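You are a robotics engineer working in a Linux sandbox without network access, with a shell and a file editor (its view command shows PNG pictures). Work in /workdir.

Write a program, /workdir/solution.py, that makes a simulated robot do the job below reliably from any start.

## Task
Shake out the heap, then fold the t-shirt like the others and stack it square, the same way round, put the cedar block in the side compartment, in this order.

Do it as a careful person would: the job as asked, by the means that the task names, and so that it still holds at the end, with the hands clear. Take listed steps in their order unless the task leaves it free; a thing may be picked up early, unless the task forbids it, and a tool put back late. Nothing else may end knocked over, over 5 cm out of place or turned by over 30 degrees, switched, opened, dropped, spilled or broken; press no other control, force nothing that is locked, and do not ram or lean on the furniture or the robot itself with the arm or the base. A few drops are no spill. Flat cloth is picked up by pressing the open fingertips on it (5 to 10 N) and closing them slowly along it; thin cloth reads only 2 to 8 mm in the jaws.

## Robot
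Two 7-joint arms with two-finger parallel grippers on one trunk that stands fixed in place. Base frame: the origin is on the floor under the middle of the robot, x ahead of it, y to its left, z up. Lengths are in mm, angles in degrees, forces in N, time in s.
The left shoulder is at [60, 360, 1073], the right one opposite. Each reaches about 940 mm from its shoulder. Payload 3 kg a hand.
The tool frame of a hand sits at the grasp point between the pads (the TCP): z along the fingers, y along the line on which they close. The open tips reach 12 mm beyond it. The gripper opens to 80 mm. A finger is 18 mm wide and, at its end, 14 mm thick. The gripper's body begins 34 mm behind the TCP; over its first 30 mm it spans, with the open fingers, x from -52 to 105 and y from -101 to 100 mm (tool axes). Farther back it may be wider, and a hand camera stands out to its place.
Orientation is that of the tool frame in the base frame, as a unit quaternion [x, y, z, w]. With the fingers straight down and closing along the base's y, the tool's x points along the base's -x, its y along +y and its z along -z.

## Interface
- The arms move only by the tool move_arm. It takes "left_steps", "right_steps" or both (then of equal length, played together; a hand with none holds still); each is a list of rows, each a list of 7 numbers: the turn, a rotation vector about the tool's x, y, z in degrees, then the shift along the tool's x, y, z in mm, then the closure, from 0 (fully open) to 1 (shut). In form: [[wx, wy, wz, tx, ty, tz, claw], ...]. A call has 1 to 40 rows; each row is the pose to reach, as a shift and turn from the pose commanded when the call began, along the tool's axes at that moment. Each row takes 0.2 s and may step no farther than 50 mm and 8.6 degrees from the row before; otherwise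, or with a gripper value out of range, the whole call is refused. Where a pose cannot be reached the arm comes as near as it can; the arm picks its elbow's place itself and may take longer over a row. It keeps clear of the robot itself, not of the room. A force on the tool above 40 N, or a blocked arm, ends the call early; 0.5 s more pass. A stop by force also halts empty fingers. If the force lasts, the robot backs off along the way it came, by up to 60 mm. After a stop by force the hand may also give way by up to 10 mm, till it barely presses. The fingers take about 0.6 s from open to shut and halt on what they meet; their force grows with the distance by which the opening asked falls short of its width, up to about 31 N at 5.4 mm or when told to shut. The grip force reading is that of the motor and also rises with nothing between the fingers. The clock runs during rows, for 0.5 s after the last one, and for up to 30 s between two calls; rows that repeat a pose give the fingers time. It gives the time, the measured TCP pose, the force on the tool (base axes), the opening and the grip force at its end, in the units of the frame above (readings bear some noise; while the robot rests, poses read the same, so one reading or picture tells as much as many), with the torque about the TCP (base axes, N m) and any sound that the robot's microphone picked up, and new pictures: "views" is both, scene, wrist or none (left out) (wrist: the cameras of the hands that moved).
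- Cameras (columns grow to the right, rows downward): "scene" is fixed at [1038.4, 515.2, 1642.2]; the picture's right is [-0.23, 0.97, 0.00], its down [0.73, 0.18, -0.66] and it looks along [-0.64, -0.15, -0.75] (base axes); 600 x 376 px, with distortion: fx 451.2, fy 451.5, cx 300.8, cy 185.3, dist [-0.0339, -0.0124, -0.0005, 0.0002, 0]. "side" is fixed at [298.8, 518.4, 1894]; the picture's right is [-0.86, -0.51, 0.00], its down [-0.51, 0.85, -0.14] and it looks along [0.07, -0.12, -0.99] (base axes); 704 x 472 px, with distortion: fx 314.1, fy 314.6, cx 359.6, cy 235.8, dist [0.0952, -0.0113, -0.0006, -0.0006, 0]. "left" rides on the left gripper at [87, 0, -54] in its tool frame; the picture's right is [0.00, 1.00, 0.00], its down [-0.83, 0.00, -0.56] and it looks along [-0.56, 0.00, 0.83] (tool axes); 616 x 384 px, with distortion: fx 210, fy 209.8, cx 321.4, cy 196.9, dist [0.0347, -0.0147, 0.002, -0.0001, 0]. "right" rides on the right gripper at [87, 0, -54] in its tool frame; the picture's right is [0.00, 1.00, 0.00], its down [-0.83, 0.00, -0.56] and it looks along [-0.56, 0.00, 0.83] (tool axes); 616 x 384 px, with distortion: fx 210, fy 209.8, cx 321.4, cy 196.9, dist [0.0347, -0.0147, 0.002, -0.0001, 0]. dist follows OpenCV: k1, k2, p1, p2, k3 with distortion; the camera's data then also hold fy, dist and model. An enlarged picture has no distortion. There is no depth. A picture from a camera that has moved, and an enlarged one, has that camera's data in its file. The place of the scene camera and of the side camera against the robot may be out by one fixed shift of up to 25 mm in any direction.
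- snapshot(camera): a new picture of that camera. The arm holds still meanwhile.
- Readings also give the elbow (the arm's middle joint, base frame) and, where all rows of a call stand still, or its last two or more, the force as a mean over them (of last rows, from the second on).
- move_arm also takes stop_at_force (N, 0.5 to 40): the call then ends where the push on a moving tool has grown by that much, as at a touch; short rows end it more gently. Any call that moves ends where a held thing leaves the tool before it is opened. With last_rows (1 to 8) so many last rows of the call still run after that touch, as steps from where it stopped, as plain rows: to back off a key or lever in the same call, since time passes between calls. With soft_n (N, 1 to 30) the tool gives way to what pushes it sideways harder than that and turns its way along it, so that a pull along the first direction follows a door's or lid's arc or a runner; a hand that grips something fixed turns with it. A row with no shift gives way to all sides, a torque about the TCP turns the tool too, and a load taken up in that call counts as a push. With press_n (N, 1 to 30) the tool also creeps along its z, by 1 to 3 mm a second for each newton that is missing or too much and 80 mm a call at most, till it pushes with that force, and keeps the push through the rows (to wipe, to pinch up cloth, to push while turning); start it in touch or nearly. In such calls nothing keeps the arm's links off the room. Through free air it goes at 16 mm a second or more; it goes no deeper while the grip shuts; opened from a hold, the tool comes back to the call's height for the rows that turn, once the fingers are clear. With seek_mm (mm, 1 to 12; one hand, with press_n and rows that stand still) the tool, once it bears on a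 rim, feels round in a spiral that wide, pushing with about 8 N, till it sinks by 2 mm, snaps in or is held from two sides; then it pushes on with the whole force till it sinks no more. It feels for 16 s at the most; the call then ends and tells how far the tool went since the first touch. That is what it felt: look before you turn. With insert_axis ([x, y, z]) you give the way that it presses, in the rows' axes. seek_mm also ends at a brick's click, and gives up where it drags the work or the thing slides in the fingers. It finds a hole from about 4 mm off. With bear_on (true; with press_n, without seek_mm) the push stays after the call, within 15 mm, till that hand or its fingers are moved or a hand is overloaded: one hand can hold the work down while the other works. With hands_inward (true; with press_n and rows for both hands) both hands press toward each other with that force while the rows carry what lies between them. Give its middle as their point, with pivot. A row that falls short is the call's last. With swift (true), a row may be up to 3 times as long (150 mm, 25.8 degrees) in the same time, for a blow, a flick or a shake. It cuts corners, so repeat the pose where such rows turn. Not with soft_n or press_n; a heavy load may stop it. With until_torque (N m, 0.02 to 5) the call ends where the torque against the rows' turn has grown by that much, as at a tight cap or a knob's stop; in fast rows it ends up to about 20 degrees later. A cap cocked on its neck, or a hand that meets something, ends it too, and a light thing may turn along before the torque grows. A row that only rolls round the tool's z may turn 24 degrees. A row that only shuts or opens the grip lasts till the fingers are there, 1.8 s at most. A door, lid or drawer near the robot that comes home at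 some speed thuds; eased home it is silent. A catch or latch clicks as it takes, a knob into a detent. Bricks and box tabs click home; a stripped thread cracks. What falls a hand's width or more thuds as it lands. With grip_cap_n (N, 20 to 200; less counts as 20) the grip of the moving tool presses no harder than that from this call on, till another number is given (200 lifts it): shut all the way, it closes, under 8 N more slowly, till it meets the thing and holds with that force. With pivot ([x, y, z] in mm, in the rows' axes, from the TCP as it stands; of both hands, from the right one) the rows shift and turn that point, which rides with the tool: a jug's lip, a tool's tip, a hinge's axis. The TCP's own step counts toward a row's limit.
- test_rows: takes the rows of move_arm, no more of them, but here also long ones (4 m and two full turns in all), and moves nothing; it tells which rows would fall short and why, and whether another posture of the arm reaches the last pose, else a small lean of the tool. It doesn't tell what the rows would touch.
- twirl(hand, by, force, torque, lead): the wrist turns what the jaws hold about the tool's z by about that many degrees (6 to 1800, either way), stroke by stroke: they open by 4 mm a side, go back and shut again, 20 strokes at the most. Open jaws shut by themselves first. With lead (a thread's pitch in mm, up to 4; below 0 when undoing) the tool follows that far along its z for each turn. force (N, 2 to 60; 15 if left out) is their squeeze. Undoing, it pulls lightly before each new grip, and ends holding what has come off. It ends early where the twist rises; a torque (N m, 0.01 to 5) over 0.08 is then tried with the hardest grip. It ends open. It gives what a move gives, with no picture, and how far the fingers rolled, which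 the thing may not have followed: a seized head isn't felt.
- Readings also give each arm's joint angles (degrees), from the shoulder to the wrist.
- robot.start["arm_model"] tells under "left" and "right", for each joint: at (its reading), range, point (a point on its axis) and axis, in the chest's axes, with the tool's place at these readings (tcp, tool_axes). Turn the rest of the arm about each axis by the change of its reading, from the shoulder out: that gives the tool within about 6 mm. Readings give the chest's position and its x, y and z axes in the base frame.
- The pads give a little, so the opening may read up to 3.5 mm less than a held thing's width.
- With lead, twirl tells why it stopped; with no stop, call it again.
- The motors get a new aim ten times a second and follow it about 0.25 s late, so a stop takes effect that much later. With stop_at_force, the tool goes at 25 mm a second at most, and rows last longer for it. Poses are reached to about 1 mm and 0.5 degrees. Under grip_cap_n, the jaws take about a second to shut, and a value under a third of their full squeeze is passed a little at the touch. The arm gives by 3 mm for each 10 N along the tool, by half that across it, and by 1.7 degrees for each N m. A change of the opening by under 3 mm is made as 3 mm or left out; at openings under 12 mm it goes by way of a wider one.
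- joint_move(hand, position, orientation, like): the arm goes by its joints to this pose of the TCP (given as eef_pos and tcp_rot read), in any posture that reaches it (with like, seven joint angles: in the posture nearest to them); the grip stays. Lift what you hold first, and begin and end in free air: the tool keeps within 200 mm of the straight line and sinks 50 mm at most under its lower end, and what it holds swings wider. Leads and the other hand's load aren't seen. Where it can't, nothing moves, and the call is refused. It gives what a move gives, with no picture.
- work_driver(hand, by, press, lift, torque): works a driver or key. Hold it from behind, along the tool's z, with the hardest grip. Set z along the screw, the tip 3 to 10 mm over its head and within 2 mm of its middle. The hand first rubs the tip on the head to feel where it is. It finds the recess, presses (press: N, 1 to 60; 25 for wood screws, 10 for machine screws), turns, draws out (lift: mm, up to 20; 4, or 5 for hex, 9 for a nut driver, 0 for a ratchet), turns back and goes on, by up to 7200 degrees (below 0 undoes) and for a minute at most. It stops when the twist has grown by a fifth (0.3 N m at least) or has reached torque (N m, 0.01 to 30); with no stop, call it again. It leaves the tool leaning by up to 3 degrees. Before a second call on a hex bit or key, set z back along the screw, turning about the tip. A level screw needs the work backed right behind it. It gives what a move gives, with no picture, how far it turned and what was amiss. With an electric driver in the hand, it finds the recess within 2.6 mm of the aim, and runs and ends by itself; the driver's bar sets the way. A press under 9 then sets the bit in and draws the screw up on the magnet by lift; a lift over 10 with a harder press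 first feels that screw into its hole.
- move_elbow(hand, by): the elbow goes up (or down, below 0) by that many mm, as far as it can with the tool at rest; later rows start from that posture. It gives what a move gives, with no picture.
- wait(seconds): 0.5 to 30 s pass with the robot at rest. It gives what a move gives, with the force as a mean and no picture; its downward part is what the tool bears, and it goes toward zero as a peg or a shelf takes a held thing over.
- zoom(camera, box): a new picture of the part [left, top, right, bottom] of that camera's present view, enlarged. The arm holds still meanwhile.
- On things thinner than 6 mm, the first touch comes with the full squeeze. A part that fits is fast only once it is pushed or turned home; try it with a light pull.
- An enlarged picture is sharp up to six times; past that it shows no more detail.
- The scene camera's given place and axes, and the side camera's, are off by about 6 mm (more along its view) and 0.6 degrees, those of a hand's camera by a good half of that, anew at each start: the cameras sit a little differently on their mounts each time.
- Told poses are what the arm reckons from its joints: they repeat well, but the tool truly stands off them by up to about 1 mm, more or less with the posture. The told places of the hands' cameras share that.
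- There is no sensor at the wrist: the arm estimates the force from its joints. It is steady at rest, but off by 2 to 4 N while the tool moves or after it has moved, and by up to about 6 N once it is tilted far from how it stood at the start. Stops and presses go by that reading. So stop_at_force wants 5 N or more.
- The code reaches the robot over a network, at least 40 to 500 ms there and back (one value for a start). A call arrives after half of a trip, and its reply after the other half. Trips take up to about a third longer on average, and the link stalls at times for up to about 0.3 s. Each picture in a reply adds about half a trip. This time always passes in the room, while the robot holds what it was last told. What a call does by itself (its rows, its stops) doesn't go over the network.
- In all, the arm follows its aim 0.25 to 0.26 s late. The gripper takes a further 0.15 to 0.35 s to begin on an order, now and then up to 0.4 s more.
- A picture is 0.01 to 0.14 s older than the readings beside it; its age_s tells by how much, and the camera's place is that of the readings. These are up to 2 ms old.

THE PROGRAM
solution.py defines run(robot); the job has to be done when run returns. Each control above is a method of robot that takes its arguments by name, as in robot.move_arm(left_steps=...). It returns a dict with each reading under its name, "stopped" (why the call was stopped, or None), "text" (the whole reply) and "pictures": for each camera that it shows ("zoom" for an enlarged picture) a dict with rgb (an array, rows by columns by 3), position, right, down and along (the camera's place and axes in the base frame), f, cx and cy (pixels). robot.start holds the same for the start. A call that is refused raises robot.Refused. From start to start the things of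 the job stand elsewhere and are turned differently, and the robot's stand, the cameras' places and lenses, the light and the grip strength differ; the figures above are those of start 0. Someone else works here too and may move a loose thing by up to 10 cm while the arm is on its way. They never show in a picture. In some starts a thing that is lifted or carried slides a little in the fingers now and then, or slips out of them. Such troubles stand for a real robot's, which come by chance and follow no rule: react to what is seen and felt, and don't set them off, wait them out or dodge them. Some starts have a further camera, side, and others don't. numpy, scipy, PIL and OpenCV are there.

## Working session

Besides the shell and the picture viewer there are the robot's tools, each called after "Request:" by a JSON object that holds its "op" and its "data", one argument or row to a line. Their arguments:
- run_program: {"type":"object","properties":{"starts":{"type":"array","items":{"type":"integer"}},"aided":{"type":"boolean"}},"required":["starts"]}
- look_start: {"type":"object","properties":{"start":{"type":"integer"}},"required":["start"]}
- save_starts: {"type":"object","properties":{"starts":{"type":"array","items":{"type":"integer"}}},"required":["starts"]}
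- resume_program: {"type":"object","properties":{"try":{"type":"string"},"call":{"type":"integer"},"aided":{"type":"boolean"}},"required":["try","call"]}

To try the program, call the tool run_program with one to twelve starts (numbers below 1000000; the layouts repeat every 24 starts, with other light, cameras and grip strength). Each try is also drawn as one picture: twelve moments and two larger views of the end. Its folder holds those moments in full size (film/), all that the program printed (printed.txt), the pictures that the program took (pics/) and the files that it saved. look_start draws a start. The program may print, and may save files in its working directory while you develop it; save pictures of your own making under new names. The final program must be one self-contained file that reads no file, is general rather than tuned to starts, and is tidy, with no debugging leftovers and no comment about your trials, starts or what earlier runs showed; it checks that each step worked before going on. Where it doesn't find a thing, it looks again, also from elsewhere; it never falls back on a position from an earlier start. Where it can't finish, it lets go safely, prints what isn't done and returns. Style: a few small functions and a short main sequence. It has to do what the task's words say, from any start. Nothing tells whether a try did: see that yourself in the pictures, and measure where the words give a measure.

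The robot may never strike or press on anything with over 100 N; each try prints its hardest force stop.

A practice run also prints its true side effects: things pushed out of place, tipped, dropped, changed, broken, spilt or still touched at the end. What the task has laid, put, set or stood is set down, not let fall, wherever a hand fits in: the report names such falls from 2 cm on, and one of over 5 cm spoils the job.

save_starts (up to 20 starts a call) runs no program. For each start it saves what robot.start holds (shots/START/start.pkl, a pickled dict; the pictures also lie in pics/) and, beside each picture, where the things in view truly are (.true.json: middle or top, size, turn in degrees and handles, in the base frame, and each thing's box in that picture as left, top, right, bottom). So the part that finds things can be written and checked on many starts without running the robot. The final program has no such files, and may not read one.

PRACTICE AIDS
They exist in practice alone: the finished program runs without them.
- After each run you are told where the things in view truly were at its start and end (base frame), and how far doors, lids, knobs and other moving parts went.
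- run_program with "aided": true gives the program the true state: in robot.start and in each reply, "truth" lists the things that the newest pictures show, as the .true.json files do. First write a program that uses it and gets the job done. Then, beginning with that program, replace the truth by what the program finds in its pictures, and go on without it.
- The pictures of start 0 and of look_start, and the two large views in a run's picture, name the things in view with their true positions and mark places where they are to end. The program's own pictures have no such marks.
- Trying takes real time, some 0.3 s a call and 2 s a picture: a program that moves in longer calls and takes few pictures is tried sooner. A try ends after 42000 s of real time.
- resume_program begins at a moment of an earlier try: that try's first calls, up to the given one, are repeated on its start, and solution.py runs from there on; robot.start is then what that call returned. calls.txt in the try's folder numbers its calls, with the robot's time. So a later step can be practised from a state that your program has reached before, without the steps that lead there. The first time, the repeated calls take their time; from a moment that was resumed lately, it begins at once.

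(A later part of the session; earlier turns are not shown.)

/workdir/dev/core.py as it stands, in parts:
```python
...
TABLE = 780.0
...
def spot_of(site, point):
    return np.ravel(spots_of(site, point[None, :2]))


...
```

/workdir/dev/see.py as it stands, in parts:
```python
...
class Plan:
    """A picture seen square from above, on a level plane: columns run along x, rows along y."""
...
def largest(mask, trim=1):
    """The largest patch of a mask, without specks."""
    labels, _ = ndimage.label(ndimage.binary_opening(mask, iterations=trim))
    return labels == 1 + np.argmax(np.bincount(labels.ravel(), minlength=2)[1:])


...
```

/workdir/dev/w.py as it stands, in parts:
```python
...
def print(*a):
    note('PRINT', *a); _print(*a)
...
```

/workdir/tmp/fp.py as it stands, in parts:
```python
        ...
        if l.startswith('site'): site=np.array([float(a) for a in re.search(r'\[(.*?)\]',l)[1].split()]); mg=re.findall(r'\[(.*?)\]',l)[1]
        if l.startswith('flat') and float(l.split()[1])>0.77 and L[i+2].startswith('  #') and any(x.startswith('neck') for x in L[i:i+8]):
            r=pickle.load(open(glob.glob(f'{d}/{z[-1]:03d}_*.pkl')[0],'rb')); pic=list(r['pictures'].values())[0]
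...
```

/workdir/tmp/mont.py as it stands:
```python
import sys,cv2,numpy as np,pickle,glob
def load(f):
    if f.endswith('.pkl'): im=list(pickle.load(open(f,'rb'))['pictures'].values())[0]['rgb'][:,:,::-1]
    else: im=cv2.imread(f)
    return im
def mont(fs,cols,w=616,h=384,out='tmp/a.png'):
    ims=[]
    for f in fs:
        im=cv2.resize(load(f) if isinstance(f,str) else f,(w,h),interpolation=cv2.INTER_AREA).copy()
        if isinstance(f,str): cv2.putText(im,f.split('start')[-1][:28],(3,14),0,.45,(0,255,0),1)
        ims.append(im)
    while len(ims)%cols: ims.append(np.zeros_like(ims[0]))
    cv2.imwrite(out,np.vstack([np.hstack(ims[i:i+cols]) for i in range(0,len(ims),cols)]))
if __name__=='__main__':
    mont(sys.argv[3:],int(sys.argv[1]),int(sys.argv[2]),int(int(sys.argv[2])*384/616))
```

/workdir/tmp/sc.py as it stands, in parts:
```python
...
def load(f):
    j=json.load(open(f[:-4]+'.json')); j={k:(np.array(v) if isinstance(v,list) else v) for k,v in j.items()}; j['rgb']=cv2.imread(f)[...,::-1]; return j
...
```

View /workdir/tmp/a.png

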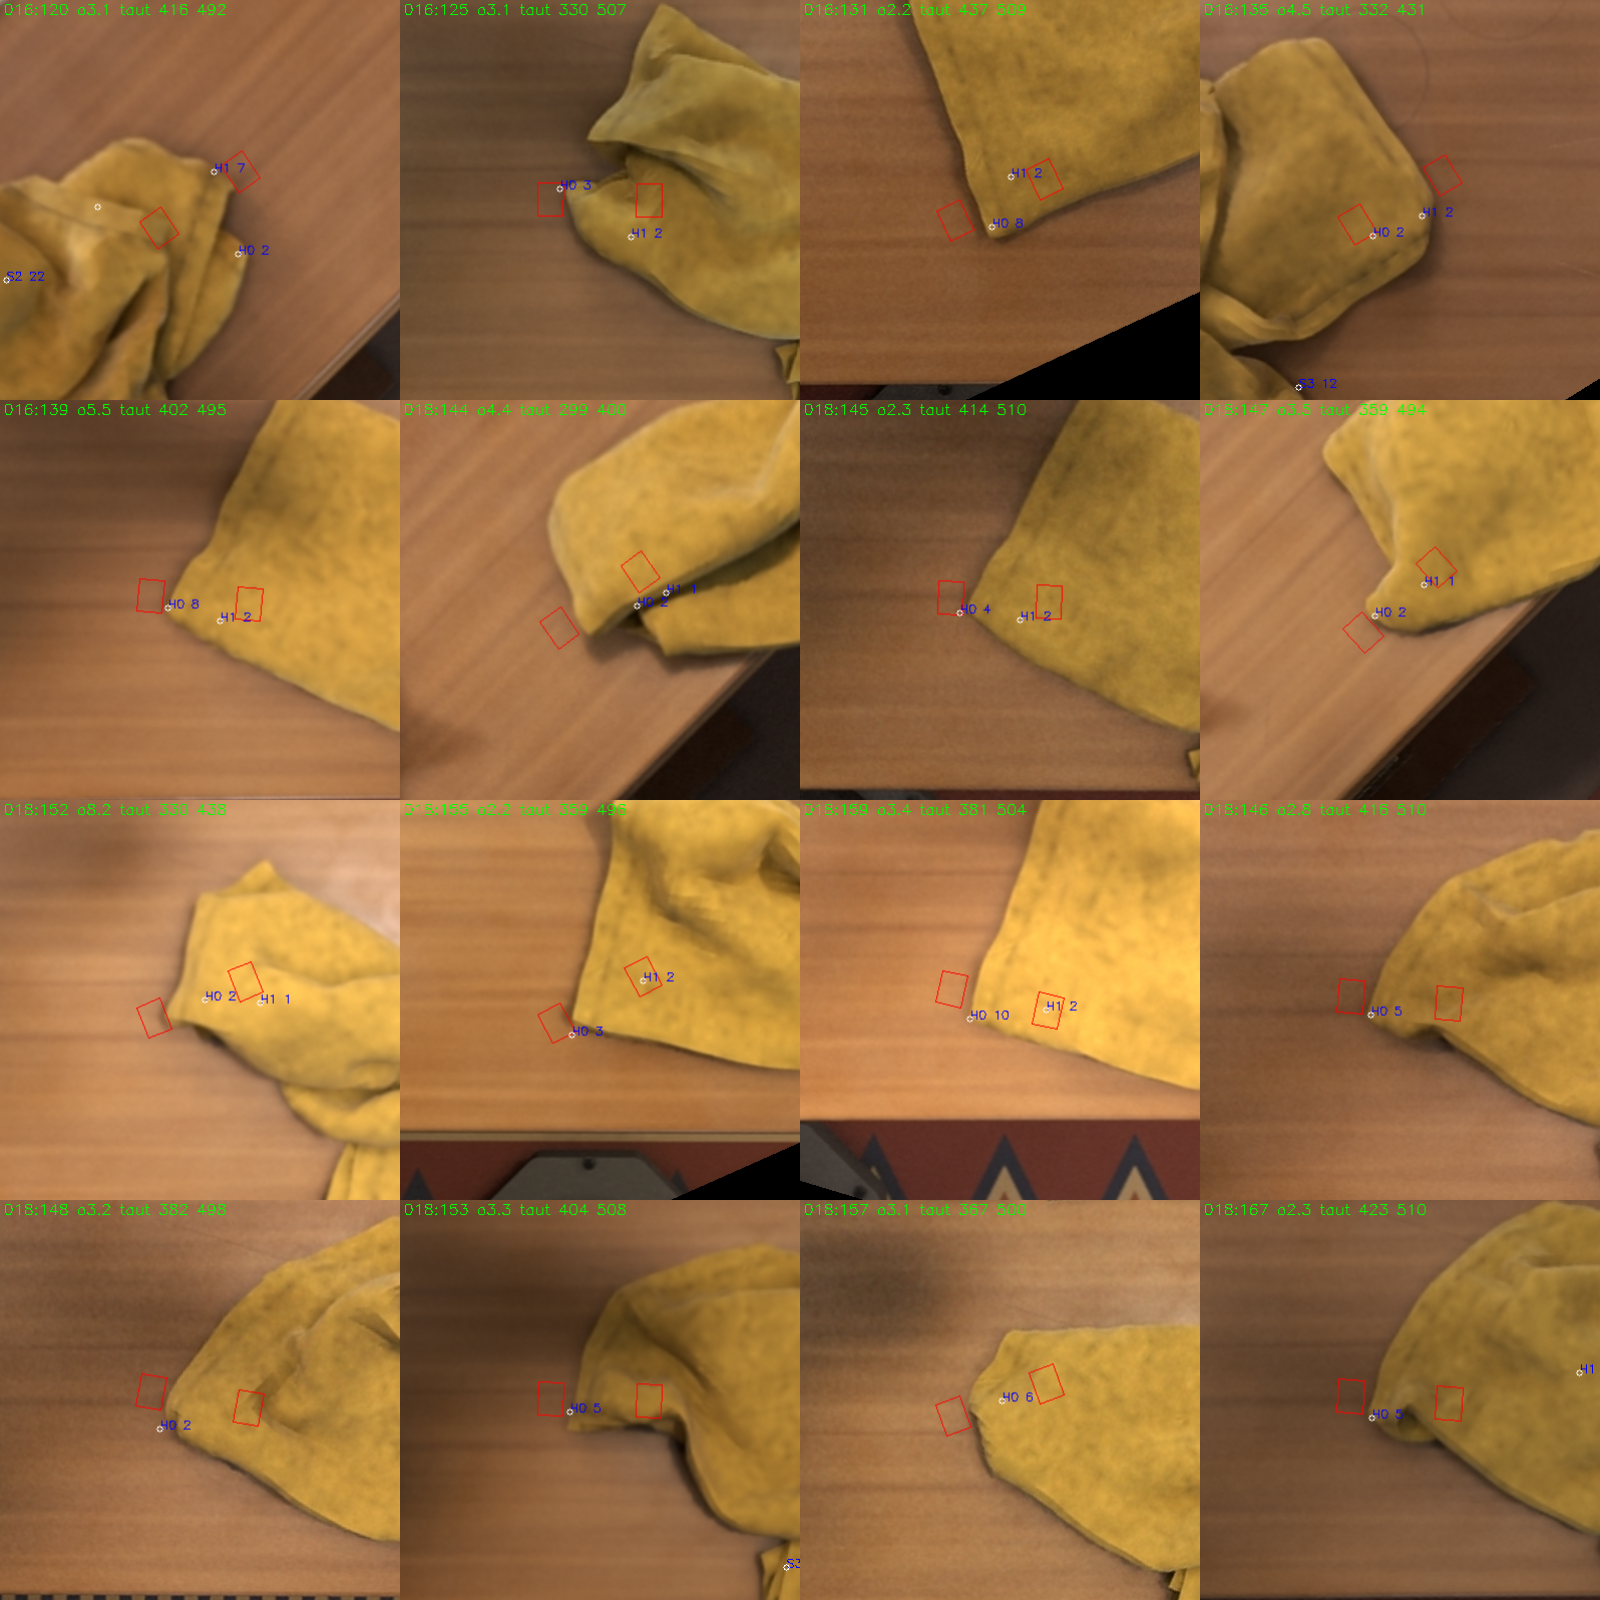

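```bash
cd /workdir; sed -i "s/ and L\[i+2\].startswith('  #')//" tmp/fp.py; python tmp/fp.py 016 018 | cut -c1-260; python tmp/hs.py 014 016 018 2>&1 | grep -A3 '^01' | grep -v '^--' | awk 'NR%4==1||NR%4==0' | cut -c1-150
```

```text
016_start120 spots [[57, 208], [336, 189], [359, -93], [26, -103], [219, -195]] body from 57 to 398 aside -212 209  []
016_start122 spots [[352, 188], [79, 177], [-9, -145], [303, -120], [237, -212]] body from 69 to 367 aside -233 200  []
016_start124 spots [[351, 181], [69, 167], [-8, -174], [285, -101], [247, -222]] body from 65 to 371 aside -249 202 taut 365 410 [['3.4', '2.9'], ['3.4', '2.9']]
016_start126 spots [[359, 158], [88, 179], [-19, -141], [387, -103], [208, -221]] body from 63 to 402 aside -232 196 taut 360 399 [['3.6', '2.7'], ['3.6', '2.5']]
016_start128 spots [[380, 194], [95, 180], [10, -147], [316, -96], [264, -216]] body from 97 to 405 aside -229 212 taut 370 392 [['3.5', '3.5'], ['3.5', '3.5']]
016_start130 spots [[366, 170], [68, 172], [-35, -134], [347, -159], [198, -221]] body from 61 to 388 aside -235 184 taut 364 406 [['3.4', '2.4'], ['3.2', '2.2']]
016_start131 spots [[356, 191], [53, 167], [-14, -151], [292, -104], [237, -212]] body from 56 to 364 aside -226 211 taut 368 401 [['3.6', '2.5'], ['3.2', '2.2']]
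016_start134 spots [[349, 155], [53, 171], [-29, -123], [376, -134], [188, -228]] body from 35 to 385 aside -244 181 taut 419 509 [['3.4', '2.4'], ['3.4', '2.4']]
016_start139 spots [[355, 186], [58, 175], [-22, -152], [349, -79], [224, -221]] body from 55 to 378 aside -243 201 taut 362 401 [['3.3', '3.8'], ['2.9', '3.6']]
018_start145 spots [[369, 157], [69, 166], [0, -171], [287, -92], [254, -223]] body from 66 to 376 aside -241 182 taut 327 396 [['3.8', '2.3'], ['3.4', '2.3']]
018_start146 spots [[350, 186], [56, 171], [-4, -161], [314, -94], [245, -218]] body from 54 to 363 aside -235 199 taut 364 400 [['3.2', '2.6'], ['3.0', '2.3']]
018_start147 spots [[368, 139], [79, 178], [-30, -132], [370, -129], [208, -226]] body from 62 to 395 aside -235 188 taut 358 398 [['6.7', '3.2'], ['3.2', '3.2']]
018_start148 spots [[381, 162], [112, 183], [11, -149], [309, -88], [259, -204]] body from 98 to 382 aside -225 208 taut 364 409 [['4.4', '2.4'], ['4.4', '2.4']]
018_start153 spots [[363, 169], [83, 174], [4, -164], [300, -90], [260, -216]] body from 75 to 379 aside -241 207 taut 370 421 [['3.6', '2.0'], ['3.6', '2.0']]
018_start155 spots [[350, 174], [70, 164], [3, -129], [286, -109], [239, -214]] body from 58 to 373 aside -236 202 taut 367 410 [['3.4', '0.0'], ['3.4', '3.4']]
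018_start157 spots [[363, 212], [106, 170], [62, -160], [295, -43], [291, -183]] body from 97 to 395 aside -223 237 taut 358 417 [['4.0', '2.1'], ['4.0', '2.1']]
018_start159 spots [[356, 183], [55, 177], [-26, -139], [320, -123], [211, -214]] body from 53 to 371 aside -227 203 taut 371 411 [['3.6', '3.6'], ['3.6', '3.6']]
018_start167 spots [[356, 167], [83, 174], [-2, -164], [304, -88], [248, -214]] body from 67 to 363 aside -244 182 taut 355 414 [['3.0', '4.9'], ['3.0', '2.3']]
018_start167 spots [[328, 198], [74, 162], [14, -183], [241, -91], [275, -223]] body from 68 to 361 aside -256 197 taut 367 400 [['5.7', '3.0'], ['4.9', '2.7']]
014 101 ['7.3', '2.4'] [-126.  113. -135.  114.] 244 238 -12 fill 0.74 collar 0.055 [88.1  6
014 110 ['8.1', '2.1'] [-129.  110. -117.  111.] 229 231 18 fill 0.76 collar 0.032 [87.3 29.
   strip H0[-124   66  -48] H1[-175    5  -31] S2[126  76   1] S3[122 -27  11] N[204  12  12]
   strip H0[-155  -48 -103] H1[-101  -59  -87] S2[156 -77   1] S3[70 98  4] N[196   2   3]
    74 72 106 H0[152 -41  53] H1[176  30  53] S2[192  55  53] S3[ 49 106  45] N[189  20  80]
    290 291 102 H0[-6 74 91] H1[-24 -10 117] S2[-30   6 144] S3[ 14  -6 128] N[ 60 -14  93]
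    78 77 106 H0[165  86  52] H1[123  -7  65] S2[107  18  60] S3[153   7  55] N[196 -12  48]
    292 292 113 H0[ -7  64 103] H1[ -7 -19 103] S2[ -2  11 123] S3[ 24   6 124] N[46 -4 83]
    76 78 115 H0[154  69  57] H1[154 -32  58] S2[141   3  52] S3[154   8  69] N[198  -1  48]
    293 292 110 H0[ 4 64 99] H1[-27 -50 103] S2[ -7  -1 150] S3[  0  -2 124] N[  8  -5 105]
    76 76 111 H0[165  67  56] H1[126 -51  50] S2[118  -5  61] S3[146  -1  52] N[173  -6  50]
    292 289 107 H0[  8  95 108] H1[ -2 -10 101] S2[ -1  14 121] S3[ 23 -14 153] N[26 27 90]
    78 77 108 H0[154  72  53] H1[153 -22  57] S2[142  11  61] S3[125 -24  72] N[179  13  48]
    290 292 91 H0[ -3  53 102] H1[-42  -9 102] S2[-20 -61  97] S3[ 18 -19 128] N[31  0 79]
    77 77 92 H0[149  59  57] H1[130 -21  48] S2[144 -72  48] S3[154 -20  56] N[202  11  46]
    296 297 97 H0[  0  44 127] H1[-15 -14 123] S2[-28  20 133] S3[  0 -17 126] N[ 8 -3 85]
    76 76 101 H0[130  52  65] H1[136 -29  57] S2[129  18  47] S3[158 -16  57] N[198  -4  47]
    298 297 101 H0[-12  40  97] H1[  6 -26 101] S2[-17  15 124] S3[ 27 -15 121] N[34  2 87]
    75 96 106 H0[161  48  51] H1[157 -33  60] S2[135  18  50] S3[169 -11  65] N[195   3  50]
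    296 297 104 H0[-1 86 98] H1[ -7 -19 108] S2[-12 -26 137] S3[  2   1 148] N[ 14   7 102]
    76 76 104 H0[162  97  42] H1[144 -37  48] S2[130 -51  54] S3[135  13  60] N[176   3  49]
    296 296 100 H0[-53 -18 142] H1[-26   1 126] S2[-17  -7 151] S3[ 12 -20 143] N[ 45 -19  80]
    77 91 101 H0[ 85 -23  55] H1[119 -10  50] S2[110   0  55] S3[138 -20  61] N[208 -14  63]
    298 299 98 H0[ -8  32 126] H1[ -9 -29 115] S2[-29  -2 156] S3[ 27 -20 128] N[ 34 -22  98]
    77 76 98 H0[127  38  56] H1[124 -40  50] S2[98  0 57] S3[152 -20  58] N[184 -12  48]
    296 298 97 H0[ -1  67 117] H1[-26 -20 113] S2[  1  28 140] S3[ 26 -30 152] N[34  2 99]
    76 76 97 H0[147  77  53] H1[121 -21  48] S2[138  29  60] S3[142 -31  69] N[186  -1  48]
    298 297 103 H0[-37  -2 131] H1[ -2 -34 119] S2[ 19 -81 131] S3[  6   3 148] N[ 58 -11 107]
    76 96 105 H0[106   0  58] H1[138 -59  52] S2[134 -98  45] S3[140   7  49] N[197  -3  48]
    295 296 99 H0[-10  45  97] H1[ 12   0 102] S2[ 27   1 132] S3[ 21 -27 149] N[ 65  -5 102]
    77 96 102 H0[153  45  51] H1[146  -5  66] S2[149  11  70] S3[140 -23  77] N[182  -3  54]
```

```bash
cd /workdir; for n in 148 153 157 159 167; do echo == $n; grep -v '^  #' runs/018_start$n/log.txt | grep -v '^band\|^blocks\|^block \|^elbow\|^tray\|^PRINT\|^bench' | cut -c1-110 | sed -n '/AGAIN/,$p'; done
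```

```text
== 148
AGAIN the folded shirt does not sit square on the pile ['Traceback (most recent call last):', '    return insp
tip left [847.3 531.7] 32 [0.]
site [660.5 -80.8  64.9] [155  51  44  31  67 286  58  37]
tip right [704.  -30.7] 32 [0.]
site [655.  229.5 -60.4] [ 62  85 166  65  62 325 113 188]
tip left [650.6 228.8] 32 [0.]
site [621.8 124.6 -10.7] [ 96 155 352  89 123 162  89]
taut 374 493
tip left [769.1 109.1] 32 [0.]
site [910.2 114.  175. ] [ 46  35 265  36  52 204  60 170  28]
taut 278 347
flat 0.36 [621. 181.  90.]
AGAIN the shirt does not lie flat ['  File "solution.py", line 1138, in stack_shirt', '                      ~
tip right [563.9   0.7] 32 [0.2]
site [655.  229.5 -60.4] [ 62  85 166  65  62 325 113 188]
tip left [650.1 226.5] 32 [0.]
site [621.8 124.6 -10.7] [ 96 155 352  89 123 162  89]
taut 372 492
tip left [738.3 113.2] 32 [0.]
site [910.2 114.  175. ] [ 46  35 265  36  52 204  60 170  28]
taut 284 374
flat 0.45 [681. 146.  81.]
AGAIN the shirt does not lie flat ['  File "solution.py", line 1138, in stack_shirt', '                      ~
== 153
AGAIN the collar does not show ['  File "solution.py", line 1109, in inspect_stack', '                        
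tip left [822.1 624.8] 32 [3.5]
site [632.9   9.   69.4] [228 106  20  11  34 220 150  34]
tip right [622.8 125. ] 32 [0.]
site [630.8 286.2 -52.8] [ 38  42 198  33  35 332 134 185]
tip left [694.1 248.6] 32 [0.]
site [619.7 226.1 -12.7] [ 90 134 325  86 113 189  83]
taut 316 428
AGAIN an arm could not get where it was to go ['  File "solution.py", line 299, in let_go', '    ~~~~~~~~~^^^^
site [632.9   9.   69.4] [228 106  20  11  34 220 150  34]
tip right [606.2  97.3] 32 [0.]
site [630.8 286.2 -52.8] [ 38  42 198  33  35 332 134 185]
tip left [705.1 309. ] 32 [0.]
site [619.7 226.1 -12.7] [ 90 134 325  86 113 189  83]
taut 357 474
tip left [740.8 227.4] 32 [0.]
site [915.  172.4 171.1] [ 30  22 252  32  42 206  76 131  19]
taut 291 380
flat 0.72 [692.3 212.6  45. ]
AGAIN the shirt does not lie flat ['  File "solution.py", line 1138, in stack_shirt', '                      ~
== 157
AGAIN the sides are not folded evenly ['Traceback (most recent call last):', '    fold = inspect_strip(bench, 
tip right [620.6 -20.2] 32 [0.]
site [ 587.8 -402.5  107.7] [149 184 115   3   5  12 582  33]
tip right [ 484.7 -310.9] 32 [0.]
site [536.2 -37.1 -95.4] [195  66 160  59  81 151 668 221]
tip left [543.7 -25.8] 32 [0.]
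site [490.8 497.  -22.3] [138 115 143  87 122 126 113]
taut 386 474
tip left [632.3 468.9] 32 [0.]
site [ 783.4  398.6 -195.9] [107  33 118  26  52 204 130  30  30]
taut 285 342
flat 0.72 [540.8 501.9  45. ]
AGAIN the shirt does not lie flat ['  File "solution.py", line 1138, in stack_shirt', '                      ~
tip right [429.9 346.7] 32 [0.]
site [536.2 -37.1 -95.4] [195  66 160  59  81 151 668 221]
tip left [558.2  -7.1] 32 [0.]
site [490.8 497.  -22.3] [138 115 143  87 122 126 113]
taut 401 481
tip left [596.3 461.1] 32 [0.]
site [ 783.4  398.6 -195.9] [107  33 118  26  52 204 130  30  30]
taut 279 365
flat 0.71 [580.8 486.9   0. ]
AGAIN the shirt does not lie flat ['  File "solution.py", line 1138, in stack_shirt', '                      ~
== 159
AGAIN the folded shirt does not sit square on the pile ['Traceback (most recent call last):', '    return insp
tip left [781.8 438.5] 32 [0.]
site [ 597.9 -119.3   53.3] [180  24 104  14  50 351  30  44]
tip right [613.6  17. ] 32 [0.]
site [620.7 191.4 -56.3] [114 108 185  61  72 354  87 183]
tip left [657.4 152.8] 32 [0.]
site [582.3  57.3 -16.6] [107 111 353  73 116 168  95]
taut 330 433
AGAIN the hands hold the shirt by the wrong places ['    ~~~~~~~~^^^^^^^^^^^^^^^^^^^^^^^^^^^^^^^^^^^^^', '    
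site [ 597.9 -119.3   53.3] [180  24 104  14  50 351  30  44]
tip right [ 723.4 -143. ] 32 [0.]
site [620.7 191.4 -56.3] [114 108 185  61  72 354  87 183]
AGAIN stopped in row 4 (right hand): the held thing left the tool; the commanded pose is now the measured one 
site [ 608.6 -100.7   53.6] [184  54  86  33  61 316  45  44]
tip right [620.9 -52.5] 32 [0.]
site [620.7 191.4 -56.3] [114 108 185  61  72 354  87 183]
tip left [601.7 193.1] 32 [0.]
site [582.3  57.3 -16.6] [107 111 353  73 116 168  95]
taut 384 510
tip left [638.8  74. ] 32 [0.]
site [879.9  52.5 170.1] [ 54  97 264  25  53 196  93 205  30]
taut 334 421
flat 0.81 [662.8  96.  162. ]
AGAIN the collar does not show ['                      ~~~~~~~~~~~~^^^^^^^', '    neck = cloth.neck(place(site
== 167
AGAIN the collar does not show ['  File "solution.py", line 1109, in inspect_stack', '                        
tip left [839.8 564.8] 32 [0.]
site [685.7 -45.1  87.2] [155 202  37  16  36  79  93  30]
tip right [692.7  60.9] 32 [0.]
site [682.4 242.5 -70.4] [ 34 111 150  32  36 247 115 205]
tip left [751.3 295.3] 32 [0.]
site [656.7 150.2  -6.3] [ 78  91 354  81 115 139  70]
taut 405 509
tip left [700.8 161.5] 32 [0.]
site [ 939.4  117.8 -185.1] [ 17   7 264  20  29 197  38 143   5]
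taut 326 380
flat 0.81 [735.2 170.2  87. ]
neck [683.7 384.2  93.4] [853.2 -32.8] 223 [-223.1   92.4] [31.2]
taut 367 400
strip [661.7  34.9  13.6] neck [226.   -0.5] 3 [[0, -66, -83, -86, -88, -90, -91], [0, -59, 86, 85, 82, 83, 85
site [ 670.7  351.9 -125.7] [  6 118 230 195  16   8 107 221 176  -9  44]
stack [-119.8 -103.2] [108.6  99. ] [228.4 202.2] misfit 13 bulge 10 [[-79, -81, -95, -101, -83], [80, 85, 94,
collar -5
```

```bash
cd /workdir; cat > tmp/ln.py <<'E'
from lib import *
for run in sys.argv[1:]:
  for d in sorted(glob.glob(f'runs/{run}_start*')):
    L=open(d+'/log.txt').read().splitlines()
    try: i=next(i for i,l in enumerate(L) if l.startswith('tip'))
    except StopIteration: continue
    s=[k for k in range(i) if L[k].startswith('site')][-1]; site=np.array(re.search(r'\[(.*?)\]',L[s])[1].split(),float)
    P=[np.array(re.search(r'[LR]\[(.*?)\]',l)[1].split(),float) for l in L[s:i] if re.search(r'[LR]\[',l) and re.search(r' o(\d|1\d)\.\d ',l)]
    tip=np.array(re.search(r'\[(.*?)\]',L[i])[1].split(),float)
    t=[l for l in L[:i] if 'zoom' in l][-1]; H=np.array(eval(re.search(r'(\[\[.*?\]\])',t)[1]))
    print(d[5:],'hang',P[-2][2]-780,'end',np.int32(spot_of(site,P[-1])),'pinch',np.int32(spot_of(site,tip)),'H0',np.int32(spot_of(site,H[0])),'H1',np.int32(spot_of(site,H[1])), re.findall(r'\[(.*?)\]',L[s])[1])
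E
python tmp/ln.py 016 018; grep -h '^neck\|^strip' runs/016_start*/log.txt runs/018_start*/log.txt | cut -c1-170
```

```text
016_start120 hang 303.0 end [304   0] pinch [159 -36] H0 [156   0] H1 [145 -45]  72 208  10  10   6  98 125
016_start121 hang 300.0 end [301  -1] pinch [133  16] H0 [124  16] H1 [181 -14] 204  71  90  68 129  68 117
016_start122 hang 303.0 end [304   0] pinch [ 86 -14] H0 [ 67 -21] H1 [176  10] 216 155 127  63  74  73 703
016_start124 hang 304.0 end [305   0] pinch [ 86 -36] H0 [ 69 -34] H1 [191  22] 245 178 180  65  74  76 718
016_start125 hang 305.0 end [305   1] pinch [97 -7] H0 [74 -4] H1 [116 -26] 254 217 178  65  74  76 674
016_start126 hang 301.0 end [303   0] pinch [ 86 -17] H0 [ 68 -26] H1 [190   9] 106 120  89  63  76  74 726
016_start128 hang 304.0 end [304   0] pinch [92  9] H0 [77  8] H1 [255 -10] 208  74 133  62  77  79 630
016_start130 hang 301.0 end [301   1] pinch [91  1] H0 [73 -9] H1 [174  -1] 251 174 174  64  76  76 695
016_start131 hang 303.0 end [303   0] pinch [ 93 -88] H0 [ 83 -99] H1 [104 -79] 207 136 118  93  96 245  95
016_start134 hang 302.0 end [304   2] pinch [84  1] H0 [63  2] H1 [195  -3] 197 225 190  62  74  73 715
016_start135 hang 300.0 end [301   0] pinch [153  45] H0 [174  57] H1 [145  58] 178  77  79  68 117  67  84
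016_start139 hang 304.0 end [305   1] pinch [ 95 -17] H0 [ 78 -24] H1 [108 -28]  98 146  96  65  74  77 723
018_start144 hang 306.0 end [308  -1] pinch [94 11] H0 [108  -3] H1 [125  -7] 205   0  20   3  14  12 121 155
018_start145 hang 305.0 end [305   2] pinch [ 82 -27] H0 [ 61 -37] H1 [ 95 -36] 108 142  99  63  79  73 705 169
018_start146 hang 305.0 end [305   1] pinch [ 83 -19] H0 [ 68 -29] H1 [206 -10] 218 150 130  65  74  76 707 170
018_start147 hang 303.0 end [304  -1] pinch [ 79 -17] H0 [ 63 -14] H1 [ 95 -20] 181  22  24  20  21  31 142 152
018_start148 hang 305.0 end [303   2] pinch [105 -17] H0 [ 85 -35] H1 [235  46] 251 170 173  68  76  74 726 170
018_start152 hang 303.0 end [302   0] pinch [98  1] H0 [101   1] H1 [131   2] 203  76 131  61  76  77 640 170
018_start153 hang 306.0 end [303   0] pinch [91  5] H0 [75 -2] H1 [218   4] 257 216 175  65  76  73 697 170
018_start155 hang 303.0 end [304   1] pinch [104 -77] H0 [ 90 -97] H1 [127 -65] 188 216 103  86 108 121  88 170
018_start157 hang 306.0 end [305   1] pinch [93 23] H0 [94 22] H1 [226  17] 215  69 136  60  77  77 643 170
018_start159 hang 303.0 end [303   1] pinch [ 85 -63] H0 [ 70 -75] H1 [111 -65] 207 196 207  63  74  74 696 170
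018_start167 hang 307.0 end [307   0] pinch [ 94 -24] H0 [ 80 -35] H1 [191   0] 216 148 127  67  77  75 683 170
neck [460.9 768.1  83.8] [552.4 339.1] [291.4 408.1] 270 396
neck [727.7 375.1  88.9] [841.7 -42.7] [603.2 -42.7] 238 418
neck [676.3 355.4  91.9] [824.  -63.1] [533.  -61.6] 291 418
strip [658.6  37.7  20.4] neck [220.   -2.6] 2 [[-84, -83, -85, -87, -88, -86, -83, -80], [-30, 90, 91, 87, 86, 87, 88, 90]]
neck [672.  452.2  70.8] [651.   18.7] [390.  105.7] 275 418
strip [648.8 152.7  23.7] neck [220.1  -3.5] -1 [[-88, -91, -91, -90, -92, -90, -86, -88], [94, 94, 91, 90, 89, 89, 93, 95]]
neck [599.6 674.4  77. ] [642.4 238.7] [376.9 301.7] 273 414
strip [ 532.2 -180.5   70.2] neck [220.  -2.] 1 [[-92, -91, -86, -92, -92, -92, -86, -76], [96, 96, 95, 92, 91, 93, 98, 95]]
neck [728.4 344.1  85.9] [825.9 -74.4] [542.4 -54.9] 284 411
strip [673.   47.3  26.9] neck [220.1   4.1] -4 [[-94, -95, -93, -93, -90, -86, -82, -74], [-5, 94, 96, 93, 91, 91, 92, 91]]
neck [633.4 133.7 100.2] [ 850.1 -236.8] [ 560.6 -299.8] 296 408
strip [ 666.5 -109.1   68.9] neck [220.    1.9] 2 [[-89, -91, -88, -88, -88, -86, -86, -84], [109, 91, 92, 88, 87, 87, 88, 88]]
neck [748.5 408.1  79.6] [799.5 -29.9] [493.5  45.1] 315 413
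neck [647.6 410.2  77. ] [679.1 -29.3] [404.6  32.2] 281 422
strip [651.9 102.3  33.5] neck [220.1   3.3] -1 [[-80, -84, -89, -92, -95, -92, -95, -96], [101, 100, 97, 93, 90, 89, 90, 91]]
neck [589.3 364.5  85.6] [671.8 -62.3] 221 [-199.7   80.6] [55.8]
strip [664.2 109.4  31.5] neck [226.1  -4.4] 6 [[-87, -83, -81, -83, -83, -81, -80], [82, 83, 83, 83, 85, 84, 87]]
neck [717.6 375.9  89.8] [864.6 -38.8] 222 [-209.1   82.7] [42.6]
strip [669.8  40.5  13.4] neck [226.    1.9] 0 [[0, -77, -75, -78, -85, -85, -83], [0, -14, 85, 78, 75, 76, 79]]
neck [434.6 834.5  84.2] [523.1 407.8] 206 [-211.9   59.1] [21.9]
strip [596.1 125.9  41.4] neck [226.   -1.3] -5 [[0, 0, -54, -84, -82, -82, -83], [0, 0, 69, 83, 79, 75, 79]]
neck [661.9 357.8  87. ] [786.4 -62.2] 216 [-206.5   89.4] [22.4]
strip [668.2  37.   17.3] neck [226.    1.9] -1 [[-73, -80, -87, -96, -100, -101, -101], [-49, 87, 94, 95, 95, 93, 94]]
neck [691.1 443.6  87. ] [808.1  13.1] 222 [-217.5   84.2] [34.1]
strip [698.   93.   16.5] neck [226.    2.6] 9 [[-59, -60, -73, -85, -86, -84, -80], [54, 96, 87, 85, 83, 83, 88]]
neck [626.8 145.1  99.4] [ 844.3 -224.7] 222 [-211.7   66.5] [129.8]
strip [ 661.3 -148.9   65.8] neck [226.    0.5] -7 [[-96, -95, -91, -92, -86, -82, -76], [94, 94, 93, 92, 90, 88, 91]]
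neck [535.1 684.4  90.3] [639.3 261.4] 220 [-211.6  111.1] [22.8]
strip [ 524.7 -204.7   71.4] neck [226.6   9.3] -9 [[-95, -111, -109, -100, -85, -66, -68], [93, 108, 104, 101, 100, 98, 96]]
neck [707.3 311.   82. ] [ 788.3 -112. ] 223 [-213.    79.2] [62.3]
strip [664.5  50.   33.1] neck [226.2   5.8] 0 [[-88, -85, -88, -84, -85, -83, -80], [91, 93, 90, 85, 82, 81, 83]]
neck [709.2 375.2  91. ] [845.7 -46.3] 222 [-201.6  101.1] [23.7]
strip [683.7  25.5  15.4] neck [226.8  10.7] 15 [[0, -78, -79, -97, -102, -101, -97], [0, 28, 100, 96, 92, 90, 90]]
neck [683.7 384.2  93.4] [853.2 -32.8] 223 [-223.1   92.4] [31.2]
strip [661.7  34.9  13.6] neck [226.   -0.5] 3 [[0, -66, -83, -86, -88, -90, -91], [0, -59, 86, 85, 82, 83, 85]]
```

```bash
cd /workdir; cat > tmp/ar.py <<'E'
from lib import *
for d in ['runs/018_start152','runs/018_start147','runs/018_start148','runs/018_start144']:
    out=[]
    for f in sorted(glob.glob(d+'/*z.pkl')):
        pic=pickle.load(open(f,'rb'))['pictures']['zoom']
        c=pic['position']+pic['along']*((pic['position'][2]-TABLE-10)/-pic['along'][2])
        plan=Plan(pic,c,500,3); m=largest(plan.yellow,2)
        out.append(f'{os.path.basename(f)[:3]}:{m.sum()*9//1000}')
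    print(d,' '.join(out))
E
python tmp/ar.py
```

```text
runs/018_start152 014:0 016:32 028:36 037:46 061:0 071:48 089:47 098:57 115:51 129:72 132:43 142:44 166:0 169:0 179:9 183:9 187:9 191:9 195:9 199:9 203:9 208:0 210:0 212:0 221:0
runs/018_start147 014:0 016:32 029:42 038:51 051:59 067:130 068:41 084:42 087:34 099:1 101:2 120:2 139:2 158:2 177:2 196:2 215:2 235:0 237:0 239:0 248:0
runs/018_start148 014:1 016:32 028:48 037:36 050:80 068:116 069:40 086:66 089:0 091:0 100:66 115:57 117:54 126:53 128:55 140:54 149:50 162:63 176:54 179:38 188:42 201:64 215:65 217:1 219:0 221:0 230:31
runs/018_start144 014:0 016:34 029:39 038:35 062:65 075:45 088:82 102:103 105:70 114:55 127:62 141:78 143:50 155:60 169:63 183:14 185:5 187:0 196:20
```

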